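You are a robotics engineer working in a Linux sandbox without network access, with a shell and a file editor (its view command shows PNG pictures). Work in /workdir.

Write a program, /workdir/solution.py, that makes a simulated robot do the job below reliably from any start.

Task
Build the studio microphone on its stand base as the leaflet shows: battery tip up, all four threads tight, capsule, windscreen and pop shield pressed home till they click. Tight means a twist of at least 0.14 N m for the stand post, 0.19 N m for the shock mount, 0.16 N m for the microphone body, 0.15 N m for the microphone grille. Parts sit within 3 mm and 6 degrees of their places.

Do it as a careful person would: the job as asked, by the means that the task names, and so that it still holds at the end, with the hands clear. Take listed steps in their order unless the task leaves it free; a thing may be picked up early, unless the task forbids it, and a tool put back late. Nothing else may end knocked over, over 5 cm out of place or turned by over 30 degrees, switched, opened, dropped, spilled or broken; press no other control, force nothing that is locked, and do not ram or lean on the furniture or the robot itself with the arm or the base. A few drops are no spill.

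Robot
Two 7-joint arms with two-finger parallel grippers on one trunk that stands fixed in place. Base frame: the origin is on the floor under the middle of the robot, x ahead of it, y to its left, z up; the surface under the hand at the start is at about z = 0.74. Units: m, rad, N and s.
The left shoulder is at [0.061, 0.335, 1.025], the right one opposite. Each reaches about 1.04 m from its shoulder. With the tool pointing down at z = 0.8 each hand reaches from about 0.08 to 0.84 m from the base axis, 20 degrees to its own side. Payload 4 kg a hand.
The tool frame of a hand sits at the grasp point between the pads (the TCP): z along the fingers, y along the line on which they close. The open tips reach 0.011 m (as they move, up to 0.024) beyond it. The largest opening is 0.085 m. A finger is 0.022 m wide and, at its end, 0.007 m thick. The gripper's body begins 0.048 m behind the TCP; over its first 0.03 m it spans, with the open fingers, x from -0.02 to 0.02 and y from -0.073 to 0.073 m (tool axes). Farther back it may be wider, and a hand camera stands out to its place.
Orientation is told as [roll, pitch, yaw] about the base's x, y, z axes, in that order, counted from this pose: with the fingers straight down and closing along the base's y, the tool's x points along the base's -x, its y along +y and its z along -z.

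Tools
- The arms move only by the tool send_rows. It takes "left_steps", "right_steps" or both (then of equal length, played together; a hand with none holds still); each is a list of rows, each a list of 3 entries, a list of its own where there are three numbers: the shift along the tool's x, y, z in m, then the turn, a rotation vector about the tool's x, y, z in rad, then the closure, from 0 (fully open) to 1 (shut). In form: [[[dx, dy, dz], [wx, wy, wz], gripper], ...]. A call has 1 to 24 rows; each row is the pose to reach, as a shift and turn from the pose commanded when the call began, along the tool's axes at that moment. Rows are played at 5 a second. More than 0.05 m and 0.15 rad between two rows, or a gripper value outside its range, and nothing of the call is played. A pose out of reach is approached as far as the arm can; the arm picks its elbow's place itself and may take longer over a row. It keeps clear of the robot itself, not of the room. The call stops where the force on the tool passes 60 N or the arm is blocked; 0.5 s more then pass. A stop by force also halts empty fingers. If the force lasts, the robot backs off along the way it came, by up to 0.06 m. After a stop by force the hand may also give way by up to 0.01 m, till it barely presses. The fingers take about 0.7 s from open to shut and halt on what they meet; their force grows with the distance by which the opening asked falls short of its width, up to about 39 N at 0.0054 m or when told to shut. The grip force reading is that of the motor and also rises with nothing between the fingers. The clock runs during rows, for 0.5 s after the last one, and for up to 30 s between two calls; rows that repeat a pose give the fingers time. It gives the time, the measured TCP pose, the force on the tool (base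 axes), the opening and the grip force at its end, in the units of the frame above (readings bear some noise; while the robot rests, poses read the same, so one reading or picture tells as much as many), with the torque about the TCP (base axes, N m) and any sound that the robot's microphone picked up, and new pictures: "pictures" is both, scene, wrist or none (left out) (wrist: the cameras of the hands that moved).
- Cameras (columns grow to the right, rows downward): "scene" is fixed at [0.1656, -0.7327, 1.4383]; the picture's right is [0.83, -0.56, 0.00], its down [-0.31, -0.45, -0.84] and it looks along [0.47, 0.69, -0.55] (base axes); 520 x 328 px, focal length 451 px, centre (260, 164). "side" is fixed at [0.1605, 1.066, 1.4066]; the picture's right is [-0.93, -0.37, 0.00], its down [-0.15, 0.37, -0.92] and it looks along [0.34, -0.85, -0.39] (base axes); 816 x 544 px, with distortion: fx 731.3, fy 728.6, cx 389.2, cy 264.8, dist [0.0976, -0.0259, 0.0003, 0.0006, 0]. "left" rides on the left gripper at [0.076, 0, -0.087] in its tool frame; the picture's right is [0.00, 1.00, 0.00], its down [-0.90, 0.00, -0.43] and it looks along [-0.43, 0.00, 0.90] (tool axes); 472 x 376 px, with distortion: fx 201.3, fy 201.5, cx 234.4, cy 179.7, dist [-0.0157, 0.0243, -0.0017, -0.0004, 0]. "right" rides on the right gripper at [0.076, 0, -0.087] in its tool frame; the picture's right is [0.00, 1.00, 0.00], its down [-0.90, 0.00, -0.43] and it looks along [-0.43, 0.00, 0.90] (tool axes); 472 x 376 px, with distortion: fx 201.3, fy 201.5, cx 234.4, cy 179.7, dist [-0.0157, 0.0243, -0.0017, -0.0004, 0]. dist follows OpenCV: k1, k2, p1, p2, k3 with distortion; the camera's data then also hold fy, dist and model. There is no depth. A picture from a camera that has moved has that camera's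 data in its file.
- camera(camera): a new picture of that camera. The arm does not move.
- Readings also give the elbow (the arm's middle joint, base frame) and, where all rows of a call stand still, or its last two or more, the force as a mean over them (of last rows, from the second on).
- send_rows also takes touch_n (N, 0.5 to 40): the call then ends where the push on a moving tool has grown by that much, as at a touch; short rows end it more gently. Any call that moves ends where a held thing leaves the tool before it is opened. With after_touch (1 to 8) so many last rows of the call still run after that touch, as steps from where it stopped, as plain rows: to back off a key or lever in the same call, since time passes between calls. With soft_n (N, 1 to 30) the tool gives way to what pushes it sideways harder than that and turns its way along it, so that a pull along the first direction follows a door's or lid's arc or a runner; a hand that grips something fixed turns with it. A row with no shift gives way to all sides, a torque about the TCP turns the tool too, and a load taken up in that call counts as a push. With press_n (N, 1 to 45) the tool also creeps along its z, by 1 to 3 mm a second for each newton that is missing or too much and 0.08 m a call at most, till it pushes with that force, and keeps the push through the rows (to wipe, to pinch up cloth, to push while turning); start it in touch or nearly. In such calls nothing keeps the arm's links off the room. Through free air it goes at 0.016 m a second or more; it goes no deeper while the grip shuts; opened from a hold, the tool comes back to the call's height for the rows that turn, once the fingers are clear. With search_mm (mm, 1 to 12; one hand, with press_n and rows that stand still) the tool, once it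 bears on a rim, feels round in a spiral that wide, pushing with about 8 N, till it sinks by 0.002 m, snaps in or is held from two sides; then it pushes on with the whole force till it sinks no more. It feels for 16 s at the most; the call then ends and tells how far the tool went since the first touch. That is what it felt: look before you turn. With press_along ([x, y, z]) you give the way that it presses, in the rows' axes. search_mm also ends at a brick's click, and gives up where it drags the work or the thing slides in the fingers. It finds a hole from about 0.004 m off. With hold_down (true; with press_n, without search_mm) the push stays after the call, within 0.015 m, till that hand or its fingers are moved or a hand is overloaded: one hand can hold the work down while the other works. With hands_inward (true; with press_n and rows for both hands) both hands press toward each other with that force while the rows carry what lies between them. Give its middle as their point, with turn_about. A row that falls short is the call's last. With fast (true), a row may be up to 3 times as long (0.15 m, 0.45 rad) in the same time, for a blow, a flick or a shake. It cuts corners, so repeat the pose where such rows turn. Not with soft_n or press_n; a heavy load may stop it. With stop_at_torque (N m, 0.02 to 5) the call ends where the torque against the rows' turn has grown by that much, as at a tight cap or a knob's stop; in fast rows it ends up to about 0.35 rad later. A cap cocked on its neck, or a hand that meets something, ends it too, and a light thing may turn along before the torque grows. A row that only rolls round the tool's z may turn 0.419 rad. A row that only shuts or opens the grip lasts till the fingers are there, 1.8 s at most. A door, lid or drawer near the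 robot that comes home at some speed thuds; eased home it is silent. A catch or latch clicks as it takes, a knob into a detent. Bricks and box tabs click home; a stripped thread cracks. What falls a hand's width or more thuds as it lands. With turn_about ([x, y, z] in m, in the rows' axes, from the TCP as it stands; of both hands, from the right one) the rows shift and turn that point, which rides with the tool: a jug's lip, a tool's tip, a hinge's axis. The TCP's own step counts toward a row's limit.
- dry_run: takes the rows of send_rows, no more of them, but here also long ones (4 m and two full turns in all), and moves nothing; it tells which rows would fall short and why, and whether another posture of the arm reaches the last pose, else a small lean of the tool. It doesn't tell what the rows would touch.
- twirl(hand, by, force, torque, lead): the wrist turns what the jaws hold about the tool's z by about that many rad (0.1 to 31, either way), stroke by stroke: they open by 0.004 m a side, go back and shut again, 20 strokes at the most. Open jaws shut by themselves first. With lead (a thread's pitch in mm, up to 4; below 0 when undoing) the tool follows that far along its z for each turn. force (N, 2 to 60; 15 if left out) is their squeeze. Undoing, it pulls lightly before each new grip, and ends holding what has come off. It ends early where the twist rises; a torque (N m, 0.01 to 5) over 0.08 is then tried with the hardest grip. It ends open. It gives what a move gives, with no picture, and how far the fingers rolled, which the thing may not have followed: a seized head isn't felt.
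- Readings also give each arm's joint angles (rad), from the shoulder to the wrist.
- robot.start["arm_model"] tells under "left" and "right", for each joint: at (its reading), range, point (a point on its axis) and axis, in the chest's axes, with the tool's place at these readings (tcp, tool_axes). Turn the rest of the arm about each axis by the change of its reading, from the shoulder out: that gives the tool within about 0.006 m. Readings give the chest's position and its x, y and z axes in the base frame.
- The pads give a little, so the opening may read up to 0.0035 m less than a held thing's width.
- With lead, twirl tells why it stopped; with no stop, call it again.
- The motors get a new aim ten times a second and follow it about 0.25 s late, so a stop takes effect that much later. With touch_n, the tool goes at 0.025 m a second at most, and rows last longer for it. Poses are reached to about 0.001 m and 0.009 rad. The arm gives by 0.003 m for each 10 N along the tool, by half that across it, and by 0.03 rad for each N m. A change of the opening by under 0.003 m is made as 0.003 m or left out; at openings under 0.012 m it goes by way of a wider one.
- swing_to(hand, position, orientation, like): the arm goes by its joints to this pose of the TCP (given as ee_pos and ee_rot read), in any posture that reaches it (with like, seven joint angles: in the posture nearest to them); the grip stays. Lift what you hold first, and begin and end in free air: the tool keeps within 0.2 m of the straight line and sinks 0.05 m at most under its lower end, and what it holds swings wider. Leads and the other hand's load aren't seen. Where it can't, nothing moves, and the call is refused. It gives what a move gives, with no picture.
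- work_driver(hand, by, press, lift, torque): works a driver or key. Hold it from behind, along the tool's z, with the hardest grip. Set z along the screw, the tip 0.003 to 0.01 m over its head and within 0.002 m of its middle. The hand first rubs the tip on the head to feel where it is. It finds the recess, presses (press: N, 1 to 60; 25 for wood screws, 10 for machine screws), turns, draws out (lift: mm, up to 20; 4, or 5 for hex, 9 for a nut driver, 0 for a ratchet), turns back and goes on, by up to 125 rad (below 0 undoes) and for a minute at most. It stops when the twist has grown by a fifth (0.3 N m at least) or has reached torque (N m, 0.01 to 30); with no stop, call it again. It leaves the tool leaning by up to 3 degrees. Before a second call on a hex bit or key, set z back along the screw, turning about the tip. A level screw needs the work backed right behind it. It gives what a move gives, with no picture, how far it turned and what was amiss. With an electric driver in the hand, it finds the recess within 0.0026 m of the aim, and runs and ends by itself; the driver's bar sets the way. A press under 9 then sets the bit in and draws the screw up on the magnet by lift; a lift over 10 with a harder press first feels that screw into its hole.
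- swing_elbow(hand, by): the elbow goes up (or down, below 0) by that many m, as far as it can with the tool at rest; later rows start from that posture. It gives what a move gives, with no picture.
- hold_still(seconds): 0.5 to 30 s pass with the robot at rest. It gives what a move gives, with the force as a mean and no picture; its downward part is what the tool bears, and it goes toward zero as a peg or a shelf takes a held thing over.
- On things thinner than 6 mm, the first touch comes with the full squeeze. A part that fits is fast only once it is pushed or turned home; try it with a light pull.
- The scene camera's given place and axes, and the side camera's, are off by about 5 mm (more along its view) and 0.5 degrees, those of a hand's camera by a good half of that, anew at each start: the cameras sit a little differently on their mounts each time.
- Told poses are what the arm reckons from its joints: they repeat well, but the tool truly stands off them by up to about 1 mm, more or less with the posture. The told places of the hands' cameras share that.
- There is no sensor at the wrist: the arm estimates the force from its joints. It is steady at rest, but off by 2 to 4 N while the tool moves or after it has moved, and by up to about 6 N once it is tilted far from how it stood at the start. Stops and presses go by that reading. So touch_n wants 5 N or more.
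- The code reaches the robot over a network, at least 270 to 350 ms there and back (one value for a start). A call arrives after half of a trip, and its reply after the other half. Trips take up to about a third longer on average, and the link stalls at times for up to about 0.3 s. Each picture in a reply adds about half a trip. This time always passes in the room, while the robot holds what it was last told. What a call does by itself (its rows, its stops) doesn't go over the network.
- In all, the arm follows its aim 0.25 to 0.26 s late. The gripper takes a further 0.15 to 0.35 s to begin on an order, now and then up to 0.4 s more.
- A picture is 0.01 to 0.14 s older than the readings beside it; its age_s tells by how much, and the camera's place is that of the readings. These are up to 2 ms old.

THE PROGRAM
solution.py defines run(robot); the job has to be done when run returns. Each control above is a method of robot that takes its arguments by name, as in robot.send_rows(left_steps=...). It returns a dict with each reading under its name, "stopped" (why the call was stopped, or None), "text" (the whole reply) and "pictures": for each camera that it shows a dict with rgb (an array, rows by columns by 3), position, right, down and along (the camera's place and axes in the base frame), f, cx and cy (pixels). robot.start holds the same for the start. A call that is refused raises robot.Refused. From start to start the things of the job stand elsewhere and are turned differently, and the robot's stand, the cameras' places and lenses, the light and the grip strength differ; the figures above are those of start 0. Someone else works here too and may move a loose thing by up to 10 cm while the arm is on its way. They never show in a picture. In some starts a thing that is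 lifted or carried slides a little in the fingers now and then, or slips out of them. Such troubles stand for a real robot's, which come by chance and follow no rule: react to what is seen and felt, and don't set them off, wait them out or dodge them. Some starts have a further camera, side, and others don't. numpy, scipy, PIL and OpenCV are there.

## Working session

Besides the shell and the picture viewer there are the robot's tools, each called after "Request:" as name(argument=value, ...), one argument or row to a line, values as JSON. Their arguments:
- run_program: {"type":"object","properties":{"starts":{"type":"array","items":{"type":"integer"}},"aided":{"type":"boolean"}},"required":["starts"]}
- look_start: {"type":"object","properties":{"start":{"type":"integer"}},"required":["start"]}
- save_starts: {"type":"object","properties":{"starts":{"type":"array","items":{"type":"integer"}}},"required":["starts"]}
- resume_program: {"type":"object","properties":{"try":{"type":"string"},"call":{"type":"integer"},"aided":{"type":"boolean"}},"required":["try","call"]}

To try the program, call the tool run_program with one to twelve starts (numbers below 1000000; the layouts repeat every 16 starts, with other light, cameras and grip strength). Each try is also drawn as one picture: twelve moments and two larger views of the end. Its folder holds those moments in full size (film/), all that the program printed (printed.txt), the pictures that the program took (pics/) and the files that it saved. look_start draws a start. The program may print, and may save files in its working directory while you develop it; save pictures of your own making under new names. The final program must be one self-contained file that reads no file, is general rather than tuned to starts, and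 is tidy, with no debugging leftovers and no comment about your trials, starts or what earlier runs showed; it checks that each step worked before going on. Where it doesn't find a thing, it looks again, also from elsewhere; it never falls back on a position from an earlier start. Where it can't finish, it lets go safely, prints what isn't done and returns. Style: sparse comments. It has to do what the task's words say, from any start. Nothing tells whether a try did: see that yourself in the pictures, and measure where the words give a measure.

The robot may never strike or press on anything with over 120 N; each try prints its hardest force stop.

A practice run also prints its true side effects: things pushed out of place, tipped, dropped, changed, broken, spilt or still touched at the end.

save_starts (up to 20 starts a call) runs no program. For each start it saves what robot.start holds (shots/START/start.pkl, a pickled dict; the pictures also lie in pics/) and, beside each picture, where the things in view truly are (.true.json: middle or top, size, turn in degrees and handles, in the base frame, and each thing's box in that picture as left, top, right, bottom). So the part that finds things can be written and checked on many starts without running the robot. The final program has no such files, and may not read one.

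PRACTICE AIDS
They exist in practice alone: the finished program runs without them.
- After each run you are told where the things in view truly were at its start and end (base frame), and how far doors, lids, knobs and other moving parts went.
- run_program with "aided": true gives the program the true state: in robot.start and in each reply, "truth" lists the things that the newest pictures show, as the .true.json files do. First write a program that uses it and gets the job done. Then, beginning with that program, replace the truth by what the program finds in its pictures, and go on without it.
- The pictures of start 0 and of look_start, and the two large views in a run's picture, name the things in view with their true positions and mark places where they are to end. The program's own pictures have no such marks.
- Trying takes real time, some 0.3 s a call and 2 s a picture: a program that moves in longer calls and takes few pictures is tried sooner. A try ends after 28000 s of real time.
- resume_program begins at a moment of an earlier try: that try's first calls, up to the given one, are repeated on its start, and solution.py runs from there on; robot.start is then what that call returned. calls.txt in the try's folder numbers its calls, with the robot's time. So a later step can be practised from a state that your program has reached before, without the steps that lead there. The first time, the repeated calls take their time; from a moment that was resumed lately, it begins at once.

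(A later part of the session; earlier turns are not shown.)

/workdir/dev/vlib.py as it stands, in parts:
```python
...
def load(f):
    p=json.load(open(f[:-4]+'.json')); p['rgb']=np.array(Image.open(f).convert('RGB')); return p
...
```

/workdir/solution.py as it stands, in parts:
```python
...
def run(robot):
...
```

```bash
cd /workdir && ls && cat dev/xlib.py && cat dev/vlib.py && cat solution.py
```

```text
dev
pics
runs
shots
solution.py
start0
import numpy as np, json, math
from scipy.spatial.transform import Rotation as Rot
from PIL import Image
R0=np.diag([-1.,1,-1])
def rpy2R(r): return Rot.from_euler('xyz',r).as_matrix()@R0
def R2rpy(R): return Rot.from_matrix(R@R0).as_euler('xyz')
def rv(v): return Rot.from_rotvec(v).as_matrix()
def unit(v): v=np.asarray(v,float); return v/np.linalg.norm(v)
def frame(z,x):
    z=unit(z); x=np.asarray(x,float); x=unit(x-z*(x@z)); return np.c_[x,np.cross(z,x),z]
def down(yaw=0): return rpy2R([0,0,yaw])
CAMP=np.array([0.076,0,-0.087]); CAMA=unit([-0.43,0,0.903])
class X:
    def __init__(s,robot):
        s.r=robot; s.last=robot.start; s.truth={}; s.grip={}
        for h in('left','right'): s.grip[h]=0. if robot.start[h+'_finger_gap']>0.08 else 1.
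        s.note(robot.start)
    def note(s,o,show=False):
        s.last={**s.last,**o}
        for t in o.get('truth',[]) or []: s.truth[t['name']]=t
        if show: s.show(o)
        return o
    def show(s,o):
        print(' | '.join(l for l in o['text'].split('\n') if not any(k in l for k in('joint angles','elbow:','chest'))))
    def pose(s,h): return np.array(s.last[h+'_ee_pos']),rpy2R(s.last[h+'_ee_rot'])
    def move(s,h,p=None,R=None,g=None,step=0.045,rstep=0.14,show=False,**kw):
        p0,Ra=s.pose(h)
        p=p0 if p is None else np.array(p,float); R=Ra if R is None else R
        if g is not None: s.grip[h]=g
        while True:
            p0,Ra=s.pose(h)
            d=Ra.T@(p-p0); w=Rot.from_matrix(Ra.T@R).as_rotvec()
            n=max(1,math.ceil(np.linalg.norm(d)/step),math.ceil(np.linalg.norm(w)/rstep))
            rows=[[(d*(i+1)/n).tolist(),(w*(i+1)/n).tolist(),s.grip[h]] for i in range(min(n,24))]
            o=s.note(s.r.send_rows(**{h+'_steps':rows},**kw),show)
            if n<=24 or o['stopped']: return o
    def rows(s,h,rows,show=True,**kw):
        s.grip[h]=rows[-1][2]
        return s.note(s.r.send_rows(**{h+'_steps':rows},**kw),show)
    def setgrip(s,h,g,show=False):
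        return s.rows(h,[[[0,0,0],[0,0,0],g]],show)
    def swing(s,h,p,R,**kw):
        return s.note(s.r.swing_to(hand=h,position=list(map(float,p)),orientation=R2rpy(R).tolist(),**kw))
    def cam(s,c):
        o=s.note(s.r.camera(camera=c)); return o['pictures'][c]
    def lookpose(s,target,dirn,dist,xhint):
        C=frame(dirn,xhint); Ct=frame(CAMA,[1,0,0]); R=C@Ct.T
        return np.array(target)-unit(dirn)*dist-R@CAMP,R
    def tr(s,*names):
        s.cam('side') if 'side' in s.r.start.get('pictures',{'side':1}) else s.cam('scene')
        for n in names:
            t=s.truth.get(n); print('   TRUE',n,t and (t['centre'],t['yaw'],t['tilt']))
    def say(s,h,tag=''):
        o=s.last
        extra=[l for l in o['text'].split('\n') if not l.startswith(('left_','right_','chest','time_s')) and 'joints allow' not in l]
        print(tag,o['time_s'],o[h+'_ee_pos'],o[h+'_ee_rot'],'F',o[h+'_ft_force'],'Tz',o[h+'_ft_torque'][2],'gap',o[h+'_finger_gap'],[e[:90] for e in extra])
def G(w): return float(np.clip(1-w/0.085,0,1))
Z=[0,0,0]
def tilted(u,a,cam=1):
    """hand leaning toward horizontal direction u by a; camera on the leaning side if cam=1"""
    u=unit(u); z=-np.cos(a)*np.array([0,0,1.])-np.sin(a)*u
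    return frame(z,cam*(u*np.cos(a)-np.array([0,0,1.])*np.sin(a)))
def hd(deg): return np.array([np.cos(np.radians(deg)),np.sin(np.radians(deg)),0])
D=np.radians
UP=np.array([0,0,1.])
def standup(x,h,c,u,L,s,r,surf,dest,a=30,gap=None,lean=180):
    """c centre, u top direction, s grip height from the bottom"""
    c=np.array(c); R=tilted(u,D(a)); gp=c+u*(s-L/2)
    depth=min(0.02,(surf+0.002+0.0235*np.cos(D(a))+0.011*np.sin(D(a))-gp[2])/np.cos(D(a))); depth=max(depth,0.006)
    p=gp-R[:,2]*depth
    x.swing(h,p+[0,0,0.15],R); x.setgrip(h,G(gap or 2*r+0.02)); x.move(h,p+[0,0,0.03],R); x.move(h,p,R,touch_n=10); x.say(h,'at')
    x.setgrip(h,1); x.say(h,'grip'); x.cam(h)
    x.move(h,p+[0,0,0.1],R)
    R2=tilted(hd(lean),D(90-a),-1)
    return depth,R2
def putup(x,h,depth,R2,s,r,dest):
    q=np.array([dest[0],dest[1],0.74+s])-R2[:,2]*depth
    x.move(h,[0.45,-0.25,0.95],down(D(-80))); x.move(h,q+[0,0,0.1],R2)
    x.move(h,q+[0,0,0.008],R2); x.move(h,q-[0,0,0.004],R2,touch_n=5); x.say(h,'touch'); print('   expected z',q[2]); x.cam('side')
    x.setgrip(h,G(2*r+0.02)); x.move(h,q+[0,0,0.1]-R2[:,2]*0.0,R2); x.say(h,'up')
def topgrip(x,h,xy,z,r,yaw=0):
    x.swing(h,[xy[0],xy[1],z+0.12],down(yaw+D(90))); x.setgrip(h,G(2*r+0.02)); x.move(h,[xy[0],xy[1],z],touch_n=10)
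    x.setgrip(h,1); x.say(h,'g1'); x.setgrip(h,G(2*r+0.012)); x.move(h,[xy[0],xy[1],z],down(yaw)); x.setgrip(h,1); x.say(h,'g2')
def sideview(x,xy,z):
    p,R=x.lookpose([xy[0],xy[1],z],[0.3,1,-0.75],0.17,[0,0,1])
    x.swing('right',p+[0,-0.03,0.1],R); x.move('right',p,R,g=0); x.cam('right'); x.move('right',p+[0,-0.15,0.15],R)
def screw(x,h,name,lead=1.7,torque=0.3,n=8):
    for i in range(n):
        o=x.note(x.r.twirl(hand=h,by=6.28,force=15,torque=torque,lead=lead)); x.say(h,'twirl'); x.tr(name)
        if o['stopped']: break
class Arm:
    def __init__(s,m,chest):
        s.at=np.array(m['at']); s.lo,s.hi=np.array(m['range']).T
        s.point=np.array(m['point'])+chest; s.axis=np.array([unit(a) for a in m['axis']])
        s.tcp=np.array(m['tcp'])+chest; s.tool=Rot.from_matrix(np.array(m['tool_axes']).T).as_matrix()
    def fk(s,q):
        n=len(q); R=np.tile(np.eye(3),(n,1,1)); t=np.zeros((n,3)); P=[];A=[]
        for i in range(7):
            P.append(R@s.point[i]+t); A.append(R@s.axis[i])
            R=R@Rot.from_rotvec(np.outer(q[:,i]-s.at[i],s.axis[i])).as_matrix(); t=P[-1]-R@s.point[i]
        return R@s.tcp+t,R@s.tool,np.stack(P,1),np.stack(A,1)
    def ik(s,p,R):
        side=np.sign(s.axis[0,2]); d=p-s.point[1]
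        q=np.array([[side*np.arctan2(d[1],d[0]),.7,0,1.4,0,1.,k] for k in(-2.6,-.9,.9,2.6)])
        for it in range(60):
            a,Ra,P,A=s.fk(q); e=np.c_[p-a,.3*Rot.from_matrix(R@Ra.transpose(0,2,1)).as_rotvec()]
            J=np.concatenate([np.cross(A,a[:,None]-P),.3*A],2).transpose(0,2,1)
            Ji=J.transpose(0,2,1)@np.linalg.inv(J@J.transpose(0,2,1)+1e-4*np.eye(6))
            g=np.clip(q,s.lo+.5,s.hi-.5)-q; g[:,2]-=.2*q[:,2]
            dq=(Ji@e[...,None]+(np.eye(7)-Ji@J)@g[...,None]*(it<50))[...,0]
            q=np.clip(q+dq/np.maximum(1,np.abs(dq).max(1,keepdims=True)/.3),s.lo+.05,s.hi-.05)
        c=np.linalg.norm(e,axis=1)*1e3+np.abs(q[:,2])+(q[:,5]<0)*2+np.abs(q[:,6])*.1
        return q[c.argmin()]
import pickle
def arms(start=10):
    d=pickle.load(open(f'/workdir/shots/{start}/start.pkl','rb'))
    return {h:Arm(d['arm_model'][h],np.array(d['chest position'])) for h in('left','right')}
ARMS=arms()
def _sw(s,h,p,R,**kw):
    q=ARMS[h].ik(np.array(p,float),R); q0=np.array(s.last[h+'_joint angles'])
    n=int(np.ceil(np.abs(q-q0).max()/1.5))
    for i in range(1,n):
        qi=q0+(q-q0)*i/n; a,Ra,_,_=ARMS[h].fk(qi[None]); a=a[0]; a[2]=max(a[2],min(p[2],s.pose(h)[0][2]))
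        s.note(s.r.swing_to(hand=h,position=a.tolist(),orientation=R2rpy(Ra[0]).tolist(),like=qi.tolist()))
    o=s.note(s.r.swing_to(hand=h,position=list(map(float,p)),orientation=R2rpy(R).tolist(),like=q.tolist()))
    if np.abs(q-o[h+'_joint angles']).max()>.15: print('swing want',q.round(2),'got',o[h+'_joint angles'])
    return o
X.swing=_sw
import numpy as np, cv2, json, glob
from PIL import Image
def load(f):
    p=json.load(open(f[:-4]+'.json')); p['rgb']=np.array(Image.open(f).convert('RGB')); return p
def proj(p,P):
    P=np.asarray(P,float); d=P-np.array(p['position'])
    z=d@np.array(p['along']); x=d@np.array(p['right'])/z; y=d@np.array(p['down'])/z
    k1,k2,p1,p2,k3=p.get('dist',[0]*5); r2=x*x+y*y; k=1+k1*r2+k2*r2*r2+k3*r2**3
    xd=x*k+2*p1*x*y+p2*(r2+2*x*x); yd=y*k+p1*(r2+2*y*y)+2*p2*x*y
    return np.stack([p['f']*xd+p['cx'],p.get('fy',p['f'])*yd+p['cy']],-1)
def ortho(p,z,x0,x1,y0,y1,res):
    X,Y=np.meshgrid(np.arange(x1,x0,-res),np.arange(y1,y0,-res),indexing='ij')
    uv=proj(p,np.stack([X,Y,np.full_like(X,z)],-1)).astype(np.float32)-0.5
    return cv2.remap(p['rgb'],uv[...,0],uv[...,1],cv2.INTER_CUBIC)
def truth(s):
    th={}
    for f in glob.glob(f'/workdir/shots/{s}/pics/*.true.json'):
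        for t in json.load(open(f))['things']: th[t['name']]=t
    return th
import sys; sys.path.insert(0,'/workdir/dev')
from xlib import *
def run(robot):
    x=X(robot)
    for h,s in(('right',-1),('left',1)):
        x.move(h,[0.4,0.33*s,1.1],down(D(30*s)),g=0)
    for h,s in(('right',-1),('left',1)):
        for px,py,pitch,yaw in((0.43,0.26,0,15),(0.47,0.02,0,0),(0.62,0.08,-12,0),(0.62,0.3,-12,20)):
            x.move(h,[px,py*s,1.02],rpy2R([0,D(pitch),D(yaw*s)])); x.rows(h,[[Z,Z,0]],False,pictures='wrist')
        x.move(h,[0.4,0.36*s,1.1],down(D(30*s)))
```

```bash
cd /workdir && ls runs && ls runs/018_start0 runs/018_start0/pics && ls shots/0 shots/0/pics && cat dev/mont.py && python -c "
import json
d=json.load(open('shots/0/pics/000_scene.true.json'))
print(json.dumps(d)[:5000])"
```

```text
002_start0
003_start0
004_start0
005_start10
006_start10
007_start10
008_start10
009_start10
010_start10
011_start10
012_start10
013_start10
014_start10
015_start10
016_start10
017_start10
018_start0
018_start1
018_start2
018_start3
018_start4
018_start5
018_start6
018_start7
runs/018_start0:
calls.txt
film
film.png
pics
printed.txt
solution.py

runs/018_start0/pics:
000_left.json
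000_left.png
000_right.json
000_right.png
000_scene.json
000_scene.png
000_side.json
000_side.png
005_right.json
005_right.png
007_right.json
007_right.png
010_right.json
010_right.png
013_right.json
013_right.png
016_left.json
016_left.png
019_left.json
019_left.png
022_left.json
022_left.png
024_left.json
024_left.png
shots/0:
pics
start.pkl

shots/0/pics:
000_left.json
000_left.png
000_left.true.json
000_right.json
000_right.png
000_right.true.json
000_scene.json
000_scene.png
000_scene.true.json
000_side.json
000_side.png
000_side.true.json
import sys
from PIL import Image, ImageDraw
# usage: mont.py out cols scale [crop l,t,r,b] files
out,cols,sc=sys.argv[1],int(sys.argv[2]),float(sys.argv[3]); a=sys.argv[4:]; crop=None
if ',' in a[0]: crop=tuple(map(int,a[0].split(','))); a=a[1:]
ims=[Image.open(f).convert('RGB') for f in a]
if crop: ims=[i.crop(crop) for i in ims]
ims=[i.resize((int(i.width*sc),int(i.height*sc)),Image.BICUBIC) for i in ims]
w=max(i.width for i in ims);h=max(i.height for i in ims)
W=Image.new('RGB',(w*cols,h*((len(ims)+cols-1)//cols)))
for k,i in enumerate(ims):
    ImageDraw.Draw(i).text((2,2),'/'.join(a[k].split('/')[-3::2])[:-4],fill=(255,255,0))
    W.paste(i,((k%cols)*w,(k//cols)*h))
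W.save(out)
{"time_s": 0.0, "things": [{"name": "stand base", "centre": [0.546, 0.045, 0.766], "size": [0.14, 0.14, 0.036], "yaw": 112.0, "tilt": 9, "foot_top_z": [0.736, 0.797], "box": [177, 182, 235, 229]}, {"name": "microphone battery", "centre": [0.737, 0.115, 0.777], "size": [0.014, 0.014, 0.05], "yaw": -111.0, "tilt": 0, "foot_top_z": [0.752, 0.802], "box": [253, 153, 258, 171]}, {"name": "stand post", "centre": [0.628, -0.08, 0.763], "size": [0.022, 0.022, 0.052], "yaw": -160.0, "tilt": 90, "foot_top_z": [0.751, 0.775], "box": [253, 213, 276, 229]}, {"name": "shock mount", "centre": [0.741, -0.021, 0.769], "size": [0.055, 0.055, 0.034], "yaw": -29.0, "tilt": 0, "foot_top_z": [0.752, 0.786], "box": [276, 177, 299, 197]}, {"name": "microphone body", "centre": [0.74, 0.228, 0.774], "size": [0.044, 0.044, 0.078], "yaw": -103.0, "tilt": 91, "foot_top_z": [0.751, 0.797], "box": [225, 134, 245, 157]}, {"name": "microphone capsule", "centre": [0.745, -0.155, 0.765], "size": [0.027, 0.027, 0.034], "yaw": 79.0, "tilt": 90, "foot_top_z": [0.749, 0.781], "box": [315, 211, 333, 225]}, {"name": "microphone grille", "centre": [0.776, -0.377, 0.762], "size": [0.043, 0.043, 0.056], "yaw": 82.0, "tilt": 91, "foot_top_z": [0.732, 0.792], "box": [394, 257, 429, 286]}, {"name": "foam windscreen", "centre": [0.643, -0.208, 0.779], "size": [0.057, 0.057, 0.055], "yaw": -98.0, "tilt": 0, "foot_top_z": [0.752, 0.807], "box": [290, 228, 319, 263]}, {"name": "pop shield", "centre": [0.687, 0.265, 0.861], "size": [0.08, 0.012, 0.218], "yaw": -89.0, "tilt": 2, "foot_top_z": [0.752, 0.97], "box": [198, 80, 216, 147]}]}
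```

```bash
cd /workdir && python dev/mont.py /tmp/m.png 4 1 runs/018_start0/pics/0{05,07,10,13}_right.png runs/018_start0/pics/0{16,19,22,24}_left.png
```

```text
(no output)
```

View /tmp/m.png

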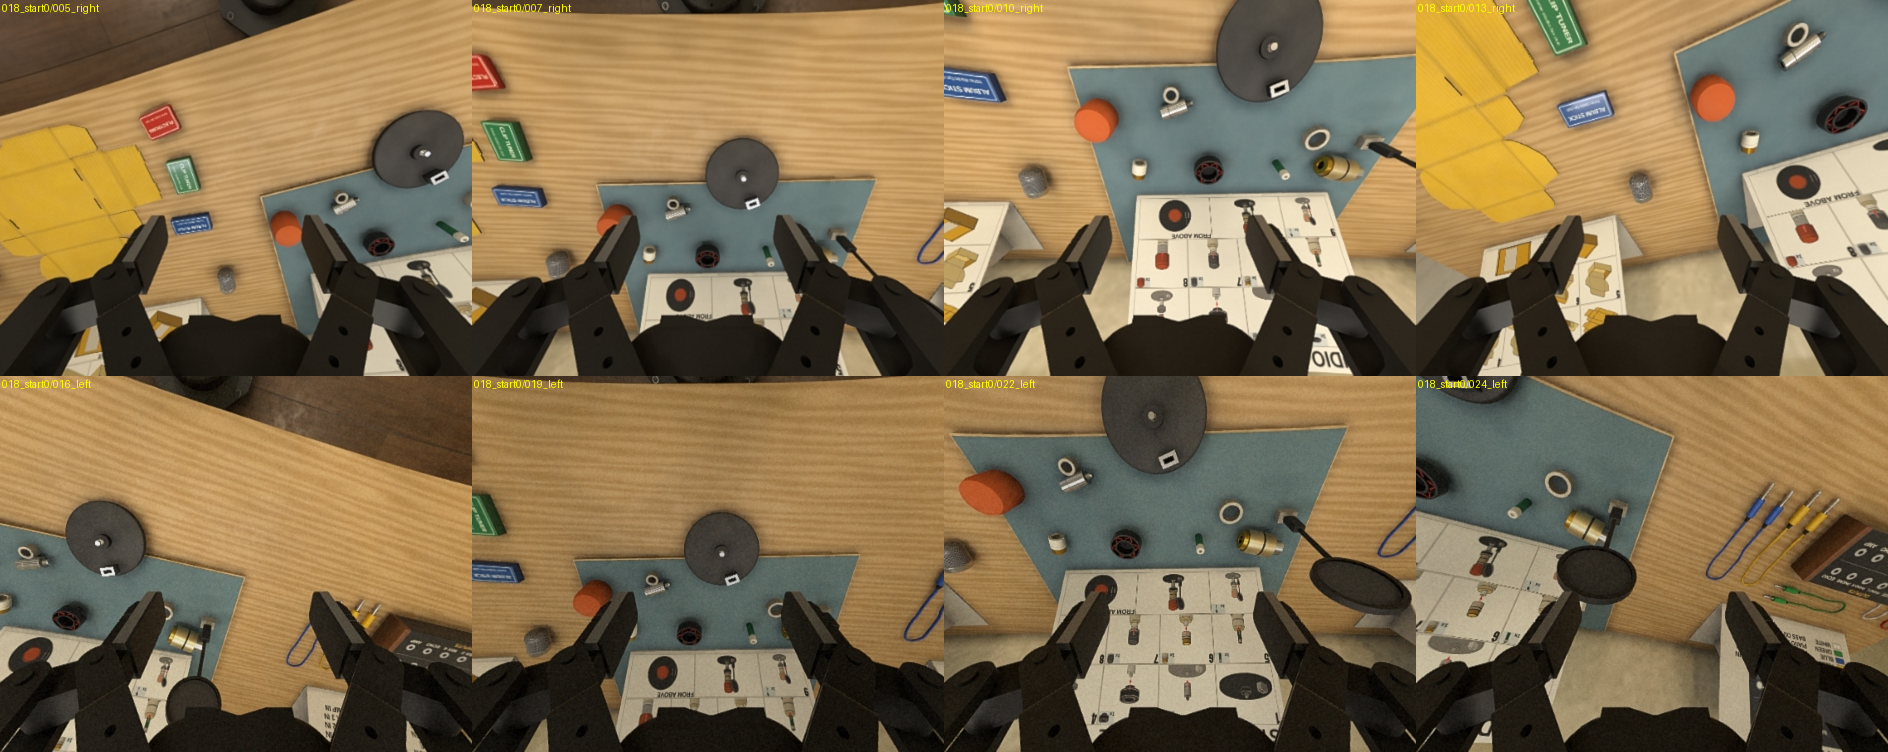

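View /workdir/start0/pics/000_side.png

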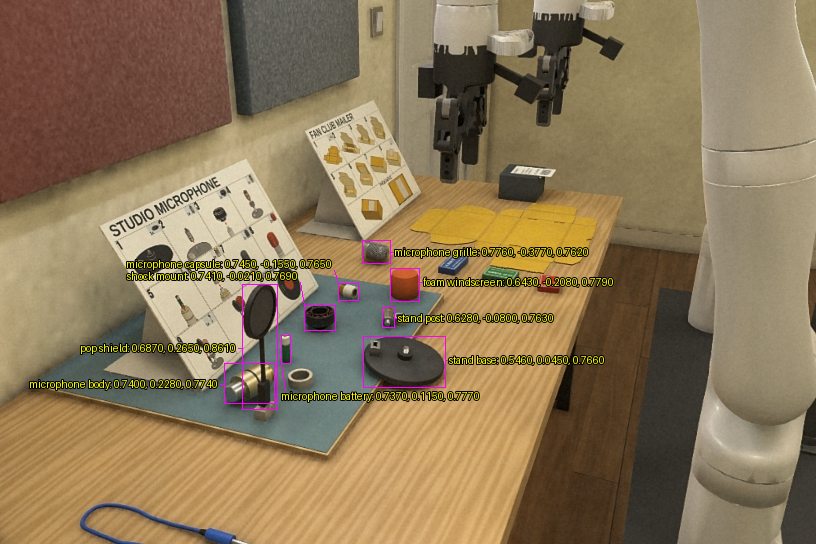

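Request:
run_program(
  starts=[8,9,10,11,12,13,14,15],
)

```text
start 8: the program ran to its end; ended at 35 s after 20 calls; force stops 0; side effects: none; picture: runs/019_start8/film.png
truly, at the start (base frame, m): stand base middle [0.506, -0.111, 0.768], turned -11.0 degrees; microphone battery middle [0.503, -0.351, 0.765], turned 132.0 degrees; stand post middle [0.556, 0.05, 0.763], turned -60.0 degrees; shock mount middle [0.509, 0.134, 0.769], turned -43.0 degrees; microphone body middle [0.704, -0.123, 0.774], turned -161.0 degrees; microphone capsule middle [0.59, -0.355, 0.765], turned -118.0 degrees; microphone grille middle [0.616, -0.232, 0.774], turned 170.0 degrees; foam windscreen middle [0.696, -0.33, 0.779], turned 7.0 degrees; pop shield middle [0.616, 0.111, 0.861], turned -87.0 degrees; tuner box middle [0.433, -0.528, 0.749], turned -3.0 degrees
truly, at the end (base frame, m): stand base middle [0.506, -0.111, 0.768], turned -11.0 degrees; microphone battery middle [0.503, -0.351, 0.765], turned 132.0 degrees; stand post middle [0.556, 0.05, 0.763], turned -60.0 degrees; shock mount middle [0.509, 0.134, 0.769], turned -43.0 degrees; microphone body middle [0.704, -0.123, 0.774], turned -161.0 degrees; microphone capsule middle [0.59, -0.355, 0.765], turned -118.0 degrees; microphone grille middle [0.616, -0.232, 0.774], turned 170.0 degrees; foam windscreen middle [0.696, -0.33, 0.779], turned 7.0 degrees; pop shield middle [0.616, 0.111, 0.861], turned -87.0 degrees; blue plug middle [0.554, 0.347, 0.747], turned -90.0 degrees; yellow plug middle [0.539, 0.431, 0.747], turned -90.0 degrees; blue plug middle [0.554, 0.387, 0.747], turned -90.0 degrees; tuner box middle [0.433, -0.528, 0.749], turned -3.0 degrees; yellow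 plug middle [0.539, 0.471, 0.747], turned -90.0 degrees; plectrum tin middle [0.328, -0.53, 0.748], turned -84.0 degrees; album middle [0.548, -0.555, 0.748], turned -95.0 degrees
truly, parts that move: mailer left inner wall turns from 90 (shut) to 0 (open) degrees: 0 at the start, 0 to 0 on the way, 0 at the end

start 9: the program ran to its end; ended at 36 s after 20 calls; force stops 0; side effects: none; picture: runs/019_start9/film.png
truly, at the start (base frame, m): stand base middle [0.615, -0.172, 0.77], turned 102.0 degrees; microphone battery middle [0.43, -0.393, 0.747], turned 90.0 degrees; stand post middle [0.444, -0.146, 0.758], turned 147.0 degrees; shock mount middle [0.466, 0.059, 0.769], turned -168.0 degrees; microphone body middle [0.651, 0.013, 0.774], turned -19.0 degrees; microphone capsule middle [0.665, -0.32, 0.765], turned -158.0 degrees; microphone grille middle [0.479, -0.337, 0.774], turned -113.0 degrees; foam windscreen middle [0.599, -0.404, 0.779], turned -146.0 degrees; pop shield middle [0.584, 0.085, 0.861], turned -90.0 degrees; blue plug middle [0.504, 0.297, 0.747], turned -90.0 degrees; blue plug middle [0.504, 0.337, 0.747], turned -90.0 degrees; blue patch lead middle [0.624, 0.317, 0.743]; yellow plug middle [0.489, 0.381, 0.747], turned -90.0 degrees
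truly, at the end (base frame, m): stand base middle [0.615, -0.172, 0.77], turned 102.0 degrees; microphone battery middle [0.43, -0.393, 0.747], turned 90.0 degrees; stand post middle [0.444, -0.146, 0.758], turned 147.0 degrees; shock mount middle [0.466, 0.059, 0.769], turned -168.0 degrees; microphone body middle [0.651, 0.013, 0.774], turned -19.0 degrees; microphone capsule middle [0.665, -0.32, 0.765], turned -158.0 degrees; microphone grille middle [0.479, -0.337, 0.774], turned -113.0 degrees; foam windscreen middle [0.599, -0.404, 0.779], turned -146.0 degrees; pop shield middle [0.584, 0.085, 0.861], turned -90.0 degrees; yellow plug middle [0.489, 0.381, 0.747], turned -90.0 degrees; yellow plug middle [0.489, 0.421, 0.747], turned -90.0 degrees; blue plug middle [0.504, 0.337, 0.747], turned -90.0 degrees; blue plug middle [0.504, 0.297, 0.747], turned -90.0 degrees; tuner box middle [0.383, -0.578, 0.749], turned -3.0 degrees; yellow patch lead middle [0.609, 0.402, 0.743]; blue patch lead middle [0.624, 0.317, 0.743]

start 10: the program ran to its end; ended at 35 s after 20 calls; force stops 0; side effects: none; picture: runs/019_start10/film.png
truly, at the start (base frame, m): stand base middle [0.535, -0.015, 0.77], turned -89.0 degrees; microphone battery middle [0.47, -0.278, 0.777], turned 0.0 degrees; stand post middle [0.464, 0.078, 0.763], turned -83.0 degrees; shock mount middle [0.507, 0.253, 0.769], turned -22.0 degrees; microphone body middle [0.645, 0.207, 0.774], turned -24.0 degrees; microphone capsule middle [0.592, -0.317, 0.753], turned -86.0 degrees; microphone grille middle [0.451, -0.169, 0.773], turned -179.0 degrees; foam windscreen middle [0.57, -0.18, 0.779], turned -172.0 degrees; pop shield middle [0.569, 0.213, 0.861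], turned -89.0 degrees
truly, at the end (base frame, m): stand base middle [0.535, -0.015, 0.77], turned -89.0 degrees; microphone battery middle [0.47, -0.278, 0.777], turned 0.0 degrees; stand post middle [0.464, 0.078, 0.763], turned -83.0 degrees; shock mount middle [0.507, 0.253, 0.769], turned -22.0 degrees; microphone body middle [0.645, 0.207, 0.774], turned -24.0 degrees; microphone capsule middle [0.592, -0.317, 0.753], turned -86.0 degrees; microphone grille middle [0.451, -0.169, 0.773], turned -179.0 degrees; foam windscreen middle [0.57, -0.18, 0.779], turned -172.0 degrees; pop shield middle [0.569, 0.213, 0.861], turned -89.0 degrees; tuner box middle [0.383, -0.478, 0.749], turned -3.0 degrees; blue plug middle [0.504, 0.397, 0.747], turned -90.0 degrees; blue plug middle [0.504, 0.437, 0.747], turned -90.0 degrees; yellow plug middle [0.489, 0.481, 0.747], turned -90.0 degrees; plectrum tin middle [0.278, -0.48, 0.748], turned -84.0 degrees; album middle [0.498, -0.505, 0.748], turned -95.0 degrees; yellow plug middle [0.489, 0.521, 0.747], turned -90.0 degrees
truly, parts that move: mailer left inner wall turns from 90 (shut) to 0 (open) degrees: 0 at the start, 0 to 0 on the way, 0 at the end; mailer left wall top turns from 90 (shut) to 0 (open) degrees: 0 at the start, 0 to 0 on the way, 0 at the end

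start 11: the program ran to its end; ended at 32 s after 20 calls; force stops 0; side effects: none; picture: runs/019_start11/film.png
truly, at the start (base frame, m): stand base middle [0.532, -0.114, 0.77], turned 166.0 degrees; microphone battery middle [0.718, -0.37, 0.777], turned 80.0 degrees; stand post middle [0.494, 0.153, 0.751], turned 168.0 degrees; shock mount middle [0.574, 0.109, 0.769], turned 38.0 degrees; microphone body middle [0.704, -0.063, 0.774], turned -31.0 degrees; microphone capsule middle [0.662, -0.379, 0.765], turned 118.0 degrees; microphone grille middle [0.638, -0.283, 0.774], turned 93.0 degrees; foam windscreen middle [0.714, -0.192, 0.779], turned 113.0 degrees; pop shield middle [0.637, 0.12, 0.861], turned -90.0 degrees; blue plug middle [0.554, 0.297, 0.747], turned -90.0 degrees; blue plug middle [0.554, 0.337, 0.747], turned -90.0 degrees; yellow plug middle [0.539, 0.381, 0.747], turned -90.0 degrees; yellow plug middle [0.539, 0.421, 0.747], turned -90.0 degrees; blue patch lead middle [0.674, 0.317, 0.743]
truly, at the end (base frame, m): stand base middle [0.532, -0.114, 0.77], turned 166.0 degrees; microphone battery middle [0.718, -0.37, 0.777], turned 80.0 degrees; stand post middle [0.494, 0.153, 0.751], turned 168.0 degrees; shock mount middle [0.574, 0.109, 0.769], turned 38.0 degrees; microphone body middle [0.704, -0.063, 0.774], turned -31.0 degrees; microphone capsule middle [0.662, -0.379, 0.765], turned 118.0 degrees; microphone grille middle [0.638, -0.283, 0.774], turned 93.0 degrees; foam windscreen middle [0.714, -0.192, 0.779], turned 113.0 degrees; pop shield middle [0.637, 0.12, 0.861], turned -90.0 degrees; yellow plug middle [0.539, 0.381, 0.747], turned -90.0 degrees; yellow plug middle [0.539, 0.421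, 0.747], turned -90.0 degrees; blue plug middle [0.554, 0.337, 0.747], turned -90.0 degrees; blue plug middle [0.554, 0.297, 0.747], turned -90.0 degrees; tuner box middle [0.433, -0.578, 0.749], turned -3.0 degrees; plectrum tin middle [0.328, -0.58, 0.748], turned -84.0 degrees; yellow patch lead middle [0.659, 0.402, 0.743]

start 12: the program ran to its end; ended at 38 s after 20 calls; force stops 0; side effects: none; picture: runs/019_start12/film.png
truly, at the start (base frame, m): stand base middle [0.619, 0.064, 0.77], turned 97.0 degrees; microphone battery middle [0.586, -0.187, 0.777], turned 127.0 degrees; stand post middle [0.569, 0.246, 0.763], turned -171.0 degrees; shock mount middle [0.754, 0.153, 0.769], turned -51.0 degrees; microphone body middle [0.755, 0.037, 0.774], turned 64.0 degrees; microphone capsule middle [0.646, -0.168, 0.765], turned 90.0 degrees; microphone grille middle [0.731, -0.066, 0.774], turned -162.0 degrees; foam windscreen middle [0.737, -0.207, 0.779], turned 83.0 degrees; pop shield middle [0.676, 0.278, 0.861], turned -89.0 degrees
truly, at the end (base frame, m): stand base middle [0.619, 0.064, 0.77], turned 97.0 degrees; microphone battery middle [0.586, -0.187, 0.777], turned 127.0 degrees; stand post middle [0.569, 0.246, 0.763], turned -171.0 degrees; shock mount middle [0.754, 0.153, 0.769], turned -51.0 degrees; microphone body middle [0.755, 0.037, 0.774], turned 64.0 degrees; microphone capsule middle [0.646, -0.168, 0.765], turned 90.0 degrees; microphone grille middle [0.731, -0.066, 0.774], turned -162.0 degrees; foam windscreen middle [0.737, -0.207, 0.779], turned 83.0 degrees; pop shield middle [0.676, 0.278, 0.861], turned -89.0 degrees; plectrum tin middle [0.378, -0.43, 0.748], turned -84.0 degrees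; tuner box middle [0.483, -0.428, 0.749], turned -3.0 degrees; mailer left inner wall middle [0.463, -0.526, 0.741], turned to 0.0 degrees (shut 90.0, open 0.0); album middle [0.598, -0.455, 0.748], turned -95.0 degrees; mailer left wall top middle [0.463, -0.56, 0.741], turned to 0.0 degrees (shut 90.0, open 0.0); blue plug middle [0.604, 0.447, 0.747], turned -90.0 degrees; blue plug middle [0.604, 0.487, 0.747], turned -90.0 degrees
truly, parts that move: mailer left inner wall turns from 90 (shut) to 0 (open) degrees: 0 at the start, 0 to 0 on the way, 0 at the end; mailer left wall top turns from 90 (shut) to 0 (open) degrees: 0 at the start, 0 to 0 on the way, 0 at the end; mailer left outer wall turns from 90 (shut) to 0 (open) degrees: 0 at the start, 0 to 0 on the way, 0 at the end; mailer left lid wing turns from 90 (shut) to 0 (open) degrees: 0 at the start, 0 to 0 on the way, 0 at the end; mailer left back ear turns from 90 (shut) to 0 (open) degrees: 0 at the start, 0 to 0 on the way, 0 at the end; mailer left front ear turns from 90 (shut) to 0 (open) degrees: -0 at the start, -0 to -0 on the way, -0 at the end

start 13: the program ran to its end; ended at 33 s after 20 calls; force stops 0; side effects: none; picture: runs/019_start13/film.png
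truly, at the start (base frame, m): stand base middle [0.519, 0.185, 0.767], turned 147.0 degrees; microphone battery middle [0.503, -0.125, 0.777], turned -17.0 degrees; stand post middle [0.69, -0.17, 0.763], turned 36.0 degrees; shock mount middle [0.707, -0.034, 0.769], turned -95.0 degrees; microphone body middle [0.624, -0.012, 0.774], turned 7.0 degrees; microphone capsule middle [0.687, -0.269, 0.765], turned -115.0 degrees; microphone grille middle [0.614, -0.226, 0.78], turned -93.0 degrees; foam windscreen middle [0.526, -0.364, 0.779], turned -109.0 degrees; pop shield middle [0.639, 0.131, 0.861], turned -93.0 degrees; blue plug middle [0.554, 0.347, 0.747], turned -90.0 degrees
truly, at the end (base frame, m): stand base middle [0.519, 0.185, 0.767], turned 147.0 degrees; microphone battery middle [0.503, -0.125, 0.777], turned -17.0 degrees; stand post middle [0.69, -0.17, 0.763], turned 36.0 degrees; shock mount middle [0.707, -0.034, 0.769], turned -95.0 degrees; microphone body middle [0.624, -0.012, 0.774], turned 7.0 degrees; microphone capsule middle [0.687, -0.269, 0.765], turned -115.0 degrees; microphone grille middle [0.614, -0.226, 0.78], turned -93.0 degrees; foam windscreen middle [0.526, -0.364, 0.779], turned -109.0 degrees; pop shield middle [0.639, 0.131, 0.861], turned -93.0 degrees; blue plug middle [0.554, 0.347, 0.747], turned -90.0 degrees; yellow plug middle [0.539, 0.431, 0.747], turned -90.0 degrees; blue plug middle [0.554, 0.387, 0.747], turned -90.0 degrees; tuner box middle [0.433, -0.528, 0.749], turned -3.0 degrees; plectrum tin middle [0.328, -0.53, 0.748], turned -84.0 degrees; yellow plug middle [0.539, 0.471, 0.747], turned -90.0 degrees; album middle [0.548, -0.555, 0.748], turned -95.0 degrees
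truly, parts that move: mailer left inner wall turns from 90 (shut) to 0 (open) degrees: 0 at the start, 0 to 0 on the way, 0 at the end

start 14: the program ran to its end; ended at 38 s after 20 calls; force stops 0; side effects: none; picture: runs/019_start14/film.png
truly, at the start (base frame, m): stand base middle [0.685, -0.068, 0.77], turned 176.0 degrees; microphone battery middle [0.57, -0.305, 0.777], turned -24.0 degrees; stand post middle [0.709, 0.066, 0.763], turned -136.0 degrees; shock mount middle [0.717, 0.216, 0.769], turned 85.0 degrees; microphone body middle [0.573, 0.158, 0.774], turned 0.0 degrees; microphone capsule middle [0.569, -0.231, 0.765], turned -180.0 degrees; microphone grille middle [0.644, -0.245, 0.774], turned 154.0 degrees; foam windscreen middle [0.694, -0.314, 0.779], turned 86.0 degrees; pop shield middle [0.653, 0.165, 0.861], turned -85.0 degrees
truly, at the end (base frame, m): stand base middle [0.685, -0.068, 0.77], turned 176.0 degrees; microphone battery middle [0.57, -0.305, 0.777], turned -24.0 degrees; stand post middle [0.709, 0.066, 0.763], turned -136.0 degrees; shock mount middle [0.717, 0.216, 0.769], turned 85.0 degrees; microphone body middle [0.573, 0.158, 0.774], turned 0.0 degrees; microphone capsule middle [0.569, -0.231, 0.765], turned -180.0 degrees; microphone grille middle [0.644, -0.245, 0.774], turned 154.0 degrees; foam windscreen middle [0.694, -0.314, 0.779], turned 86.0 degrees; pop shield middle [0.653, 0.165, 0.861], turned -85.0 degrees; plectrum tin middle [0.378, -0.48, 0.748], turned -84.0 degrees; tuner box middle [0.483, -0.478, 0.749], turned -3.0 degrees; blue plug middle [0.604, 0.397, 0.747], turned -90.0 degrees; blue plug middle [0.604, 0.437, 0.747], turned -90.0 degrees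; yellow plug middle [0.589, 0.481, 0.747], turned -90.0 degrees; mailer left inner wall middle [0.463, -0.576, 0.741], turned to 0.0 degrees (shut 90.0, open 0.0); album middle [0.598, -0.505, 0.748], turned -95.0 degrees
truly, parts that move: mailer left inner wall turns from 90 (shut) to 0 (open) degrees: 0 at the start, 0 to 0 on the way, 0 at the end; mailer left wall top turns from 90 (shut) to 0 (open) degrees: 0 at the start, 0 to 0 on the way, 0 at the end

start 15: the program ran to its end; ended at 35 s after 20 calls; force stops 0; side effects: none; picture: runs/019_start15/film.png
truly, at the start (base frame, m): stand base middle [0.644, 0.076, 0.77], turned -89.0 degrees; microphone battery middle [0.562, -0.039, 0.777], turned -6.0 degrees; stand post middle [0.539, 0.201, 0.758], turned 150.0 degrees; shock mount middle [0.602, 0.271, 0.769], turned 9.0 degrees; microphone body middle [0.75, -0.069, 0.774], turned -170.0 degrees; microphone capsule middle [0.622, -0.042, 0.765], turned -174.0 degrees; microphone grille middle [0.676, -0.054, 0.78], turned -89.0 degrees; foam windscreen middle [0.541, -0.194, 0.774], turned -117.0 degrees; pop shield middle [0.678, 0.304, 0.861], turned -89.0 degrees; tuner box middle [0.483, -0.378, 0.749], turned -3.0 degrees; plectrum tin middle [0.378, -0.38, 0.748], turned -84.0 degrees
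truly, at the end (base frame, m): stand base middle [0.644, 0.076, 0.77], turned -89.0 degrees; microphone battery middle [0.562, -0.039, 0.777], turned -6.0 degrees; stand post middle [0.539, 0.201, 0.758], turned 150.0 degrees; shock mount middle [0.602, 0.271, 0.769], turned 9.0 degrees; microphone body middle [0.75, -0.069, 0.774], turned -170.0 degrees; microphone capsule middle [0.622, -0.042, 0.765], turned -174.0 degrees; microphone grille middle [0.676, -0.054, 0.78], turned -89.0 degrees; foam windscreen middle [0.541, -0.194, 0.774], turned -117.0 degrees; pop shield middle [0.678, 0.304, 0.861], turned -89.0 degrees; plectrum tin middle [0.378, -0.38, 0.748], turned -84.0 degrees; tuner box middle [0.483, -0.378, 0.749], turned -3.0 degrees; mailer left inner wall middle [0.463, -0.476, 0.741], turned to 0.0 degrees (shut 90.0, open 0.0); mailer left wall top middle [0.463, -0.51, 0.741], turned to 0.0 degrees (shut 90.0, open 0.0); album middle [0.598, -0.405, 0.748], turned -95.0 degrees; mailer left front ear middle [0.366, -0.55, 0.741], turned to -0.0 degrees (shut 90.0, open 0.0); mailer left outer wall middle [0.463, -0.545, 0.741], turned to 0.0 degrees (shut 90.0, open 0.0)
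truly, parts that move: mailer left inner wall turns from 90 (shut) to 0 (open) degrees: 0 at the start, 0 to 0 on the way, 0 at the end; mailer left wall top turns from 90 (shut) to 0 (open) degrees: 0 at the start, 0 to 0 on the way, 0 at the end; mailer left front ear turns from 90 (shut) to 0 (open) degrees: -0 at the start, -0 to -0 on the way, -0 at the end; mailer left outer wall turns from 90 (shut) to 0 (open) degrees: 0 at the start, 0 to 0 on the way, 0 at the end; mailer left back ear turns from 90 (shut) to 0 (open) degrees: 0 at the start, 0 to 0 on the way, 0 at the end; mailer left lid wing turns from 90 (shut) to 0 (open) degrees: 0 at the start, 0 to 0 on the way, 0 at the end
```

```bash
cd /workdir && mkdir -p surv && for s in 0 1 2 3 4 5 6 7; do ln -sfn ../runs/018_start$s surv/$s; done; for s in 8 9 10 11 12 13 14 15; do ln -sfn ../runs/019_start$s surv/$s; done
python - <<'E'
import glob,subprocess
for part,ss in enumerate(([0,1,2,3,4,5,6,7],[8,9,10,11,12,13,14,15])):
    fs=[]
    for s in ss:
        r=sorted(f for f in glob.glob(f'surv/{s}/pics/*_right.png') if '000' not in f); l=sorted(f for f in glob.glob(f'surv/{s}/pics/*_left.png') if '000' not in f)
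        fs+=[r[2],l[2]]
    subprocess.run(['python','dev/mont.py',f'/tmp/m{part}.png','4','1','0,0,472,320']+fs)
E
```

```text
(no output)
```

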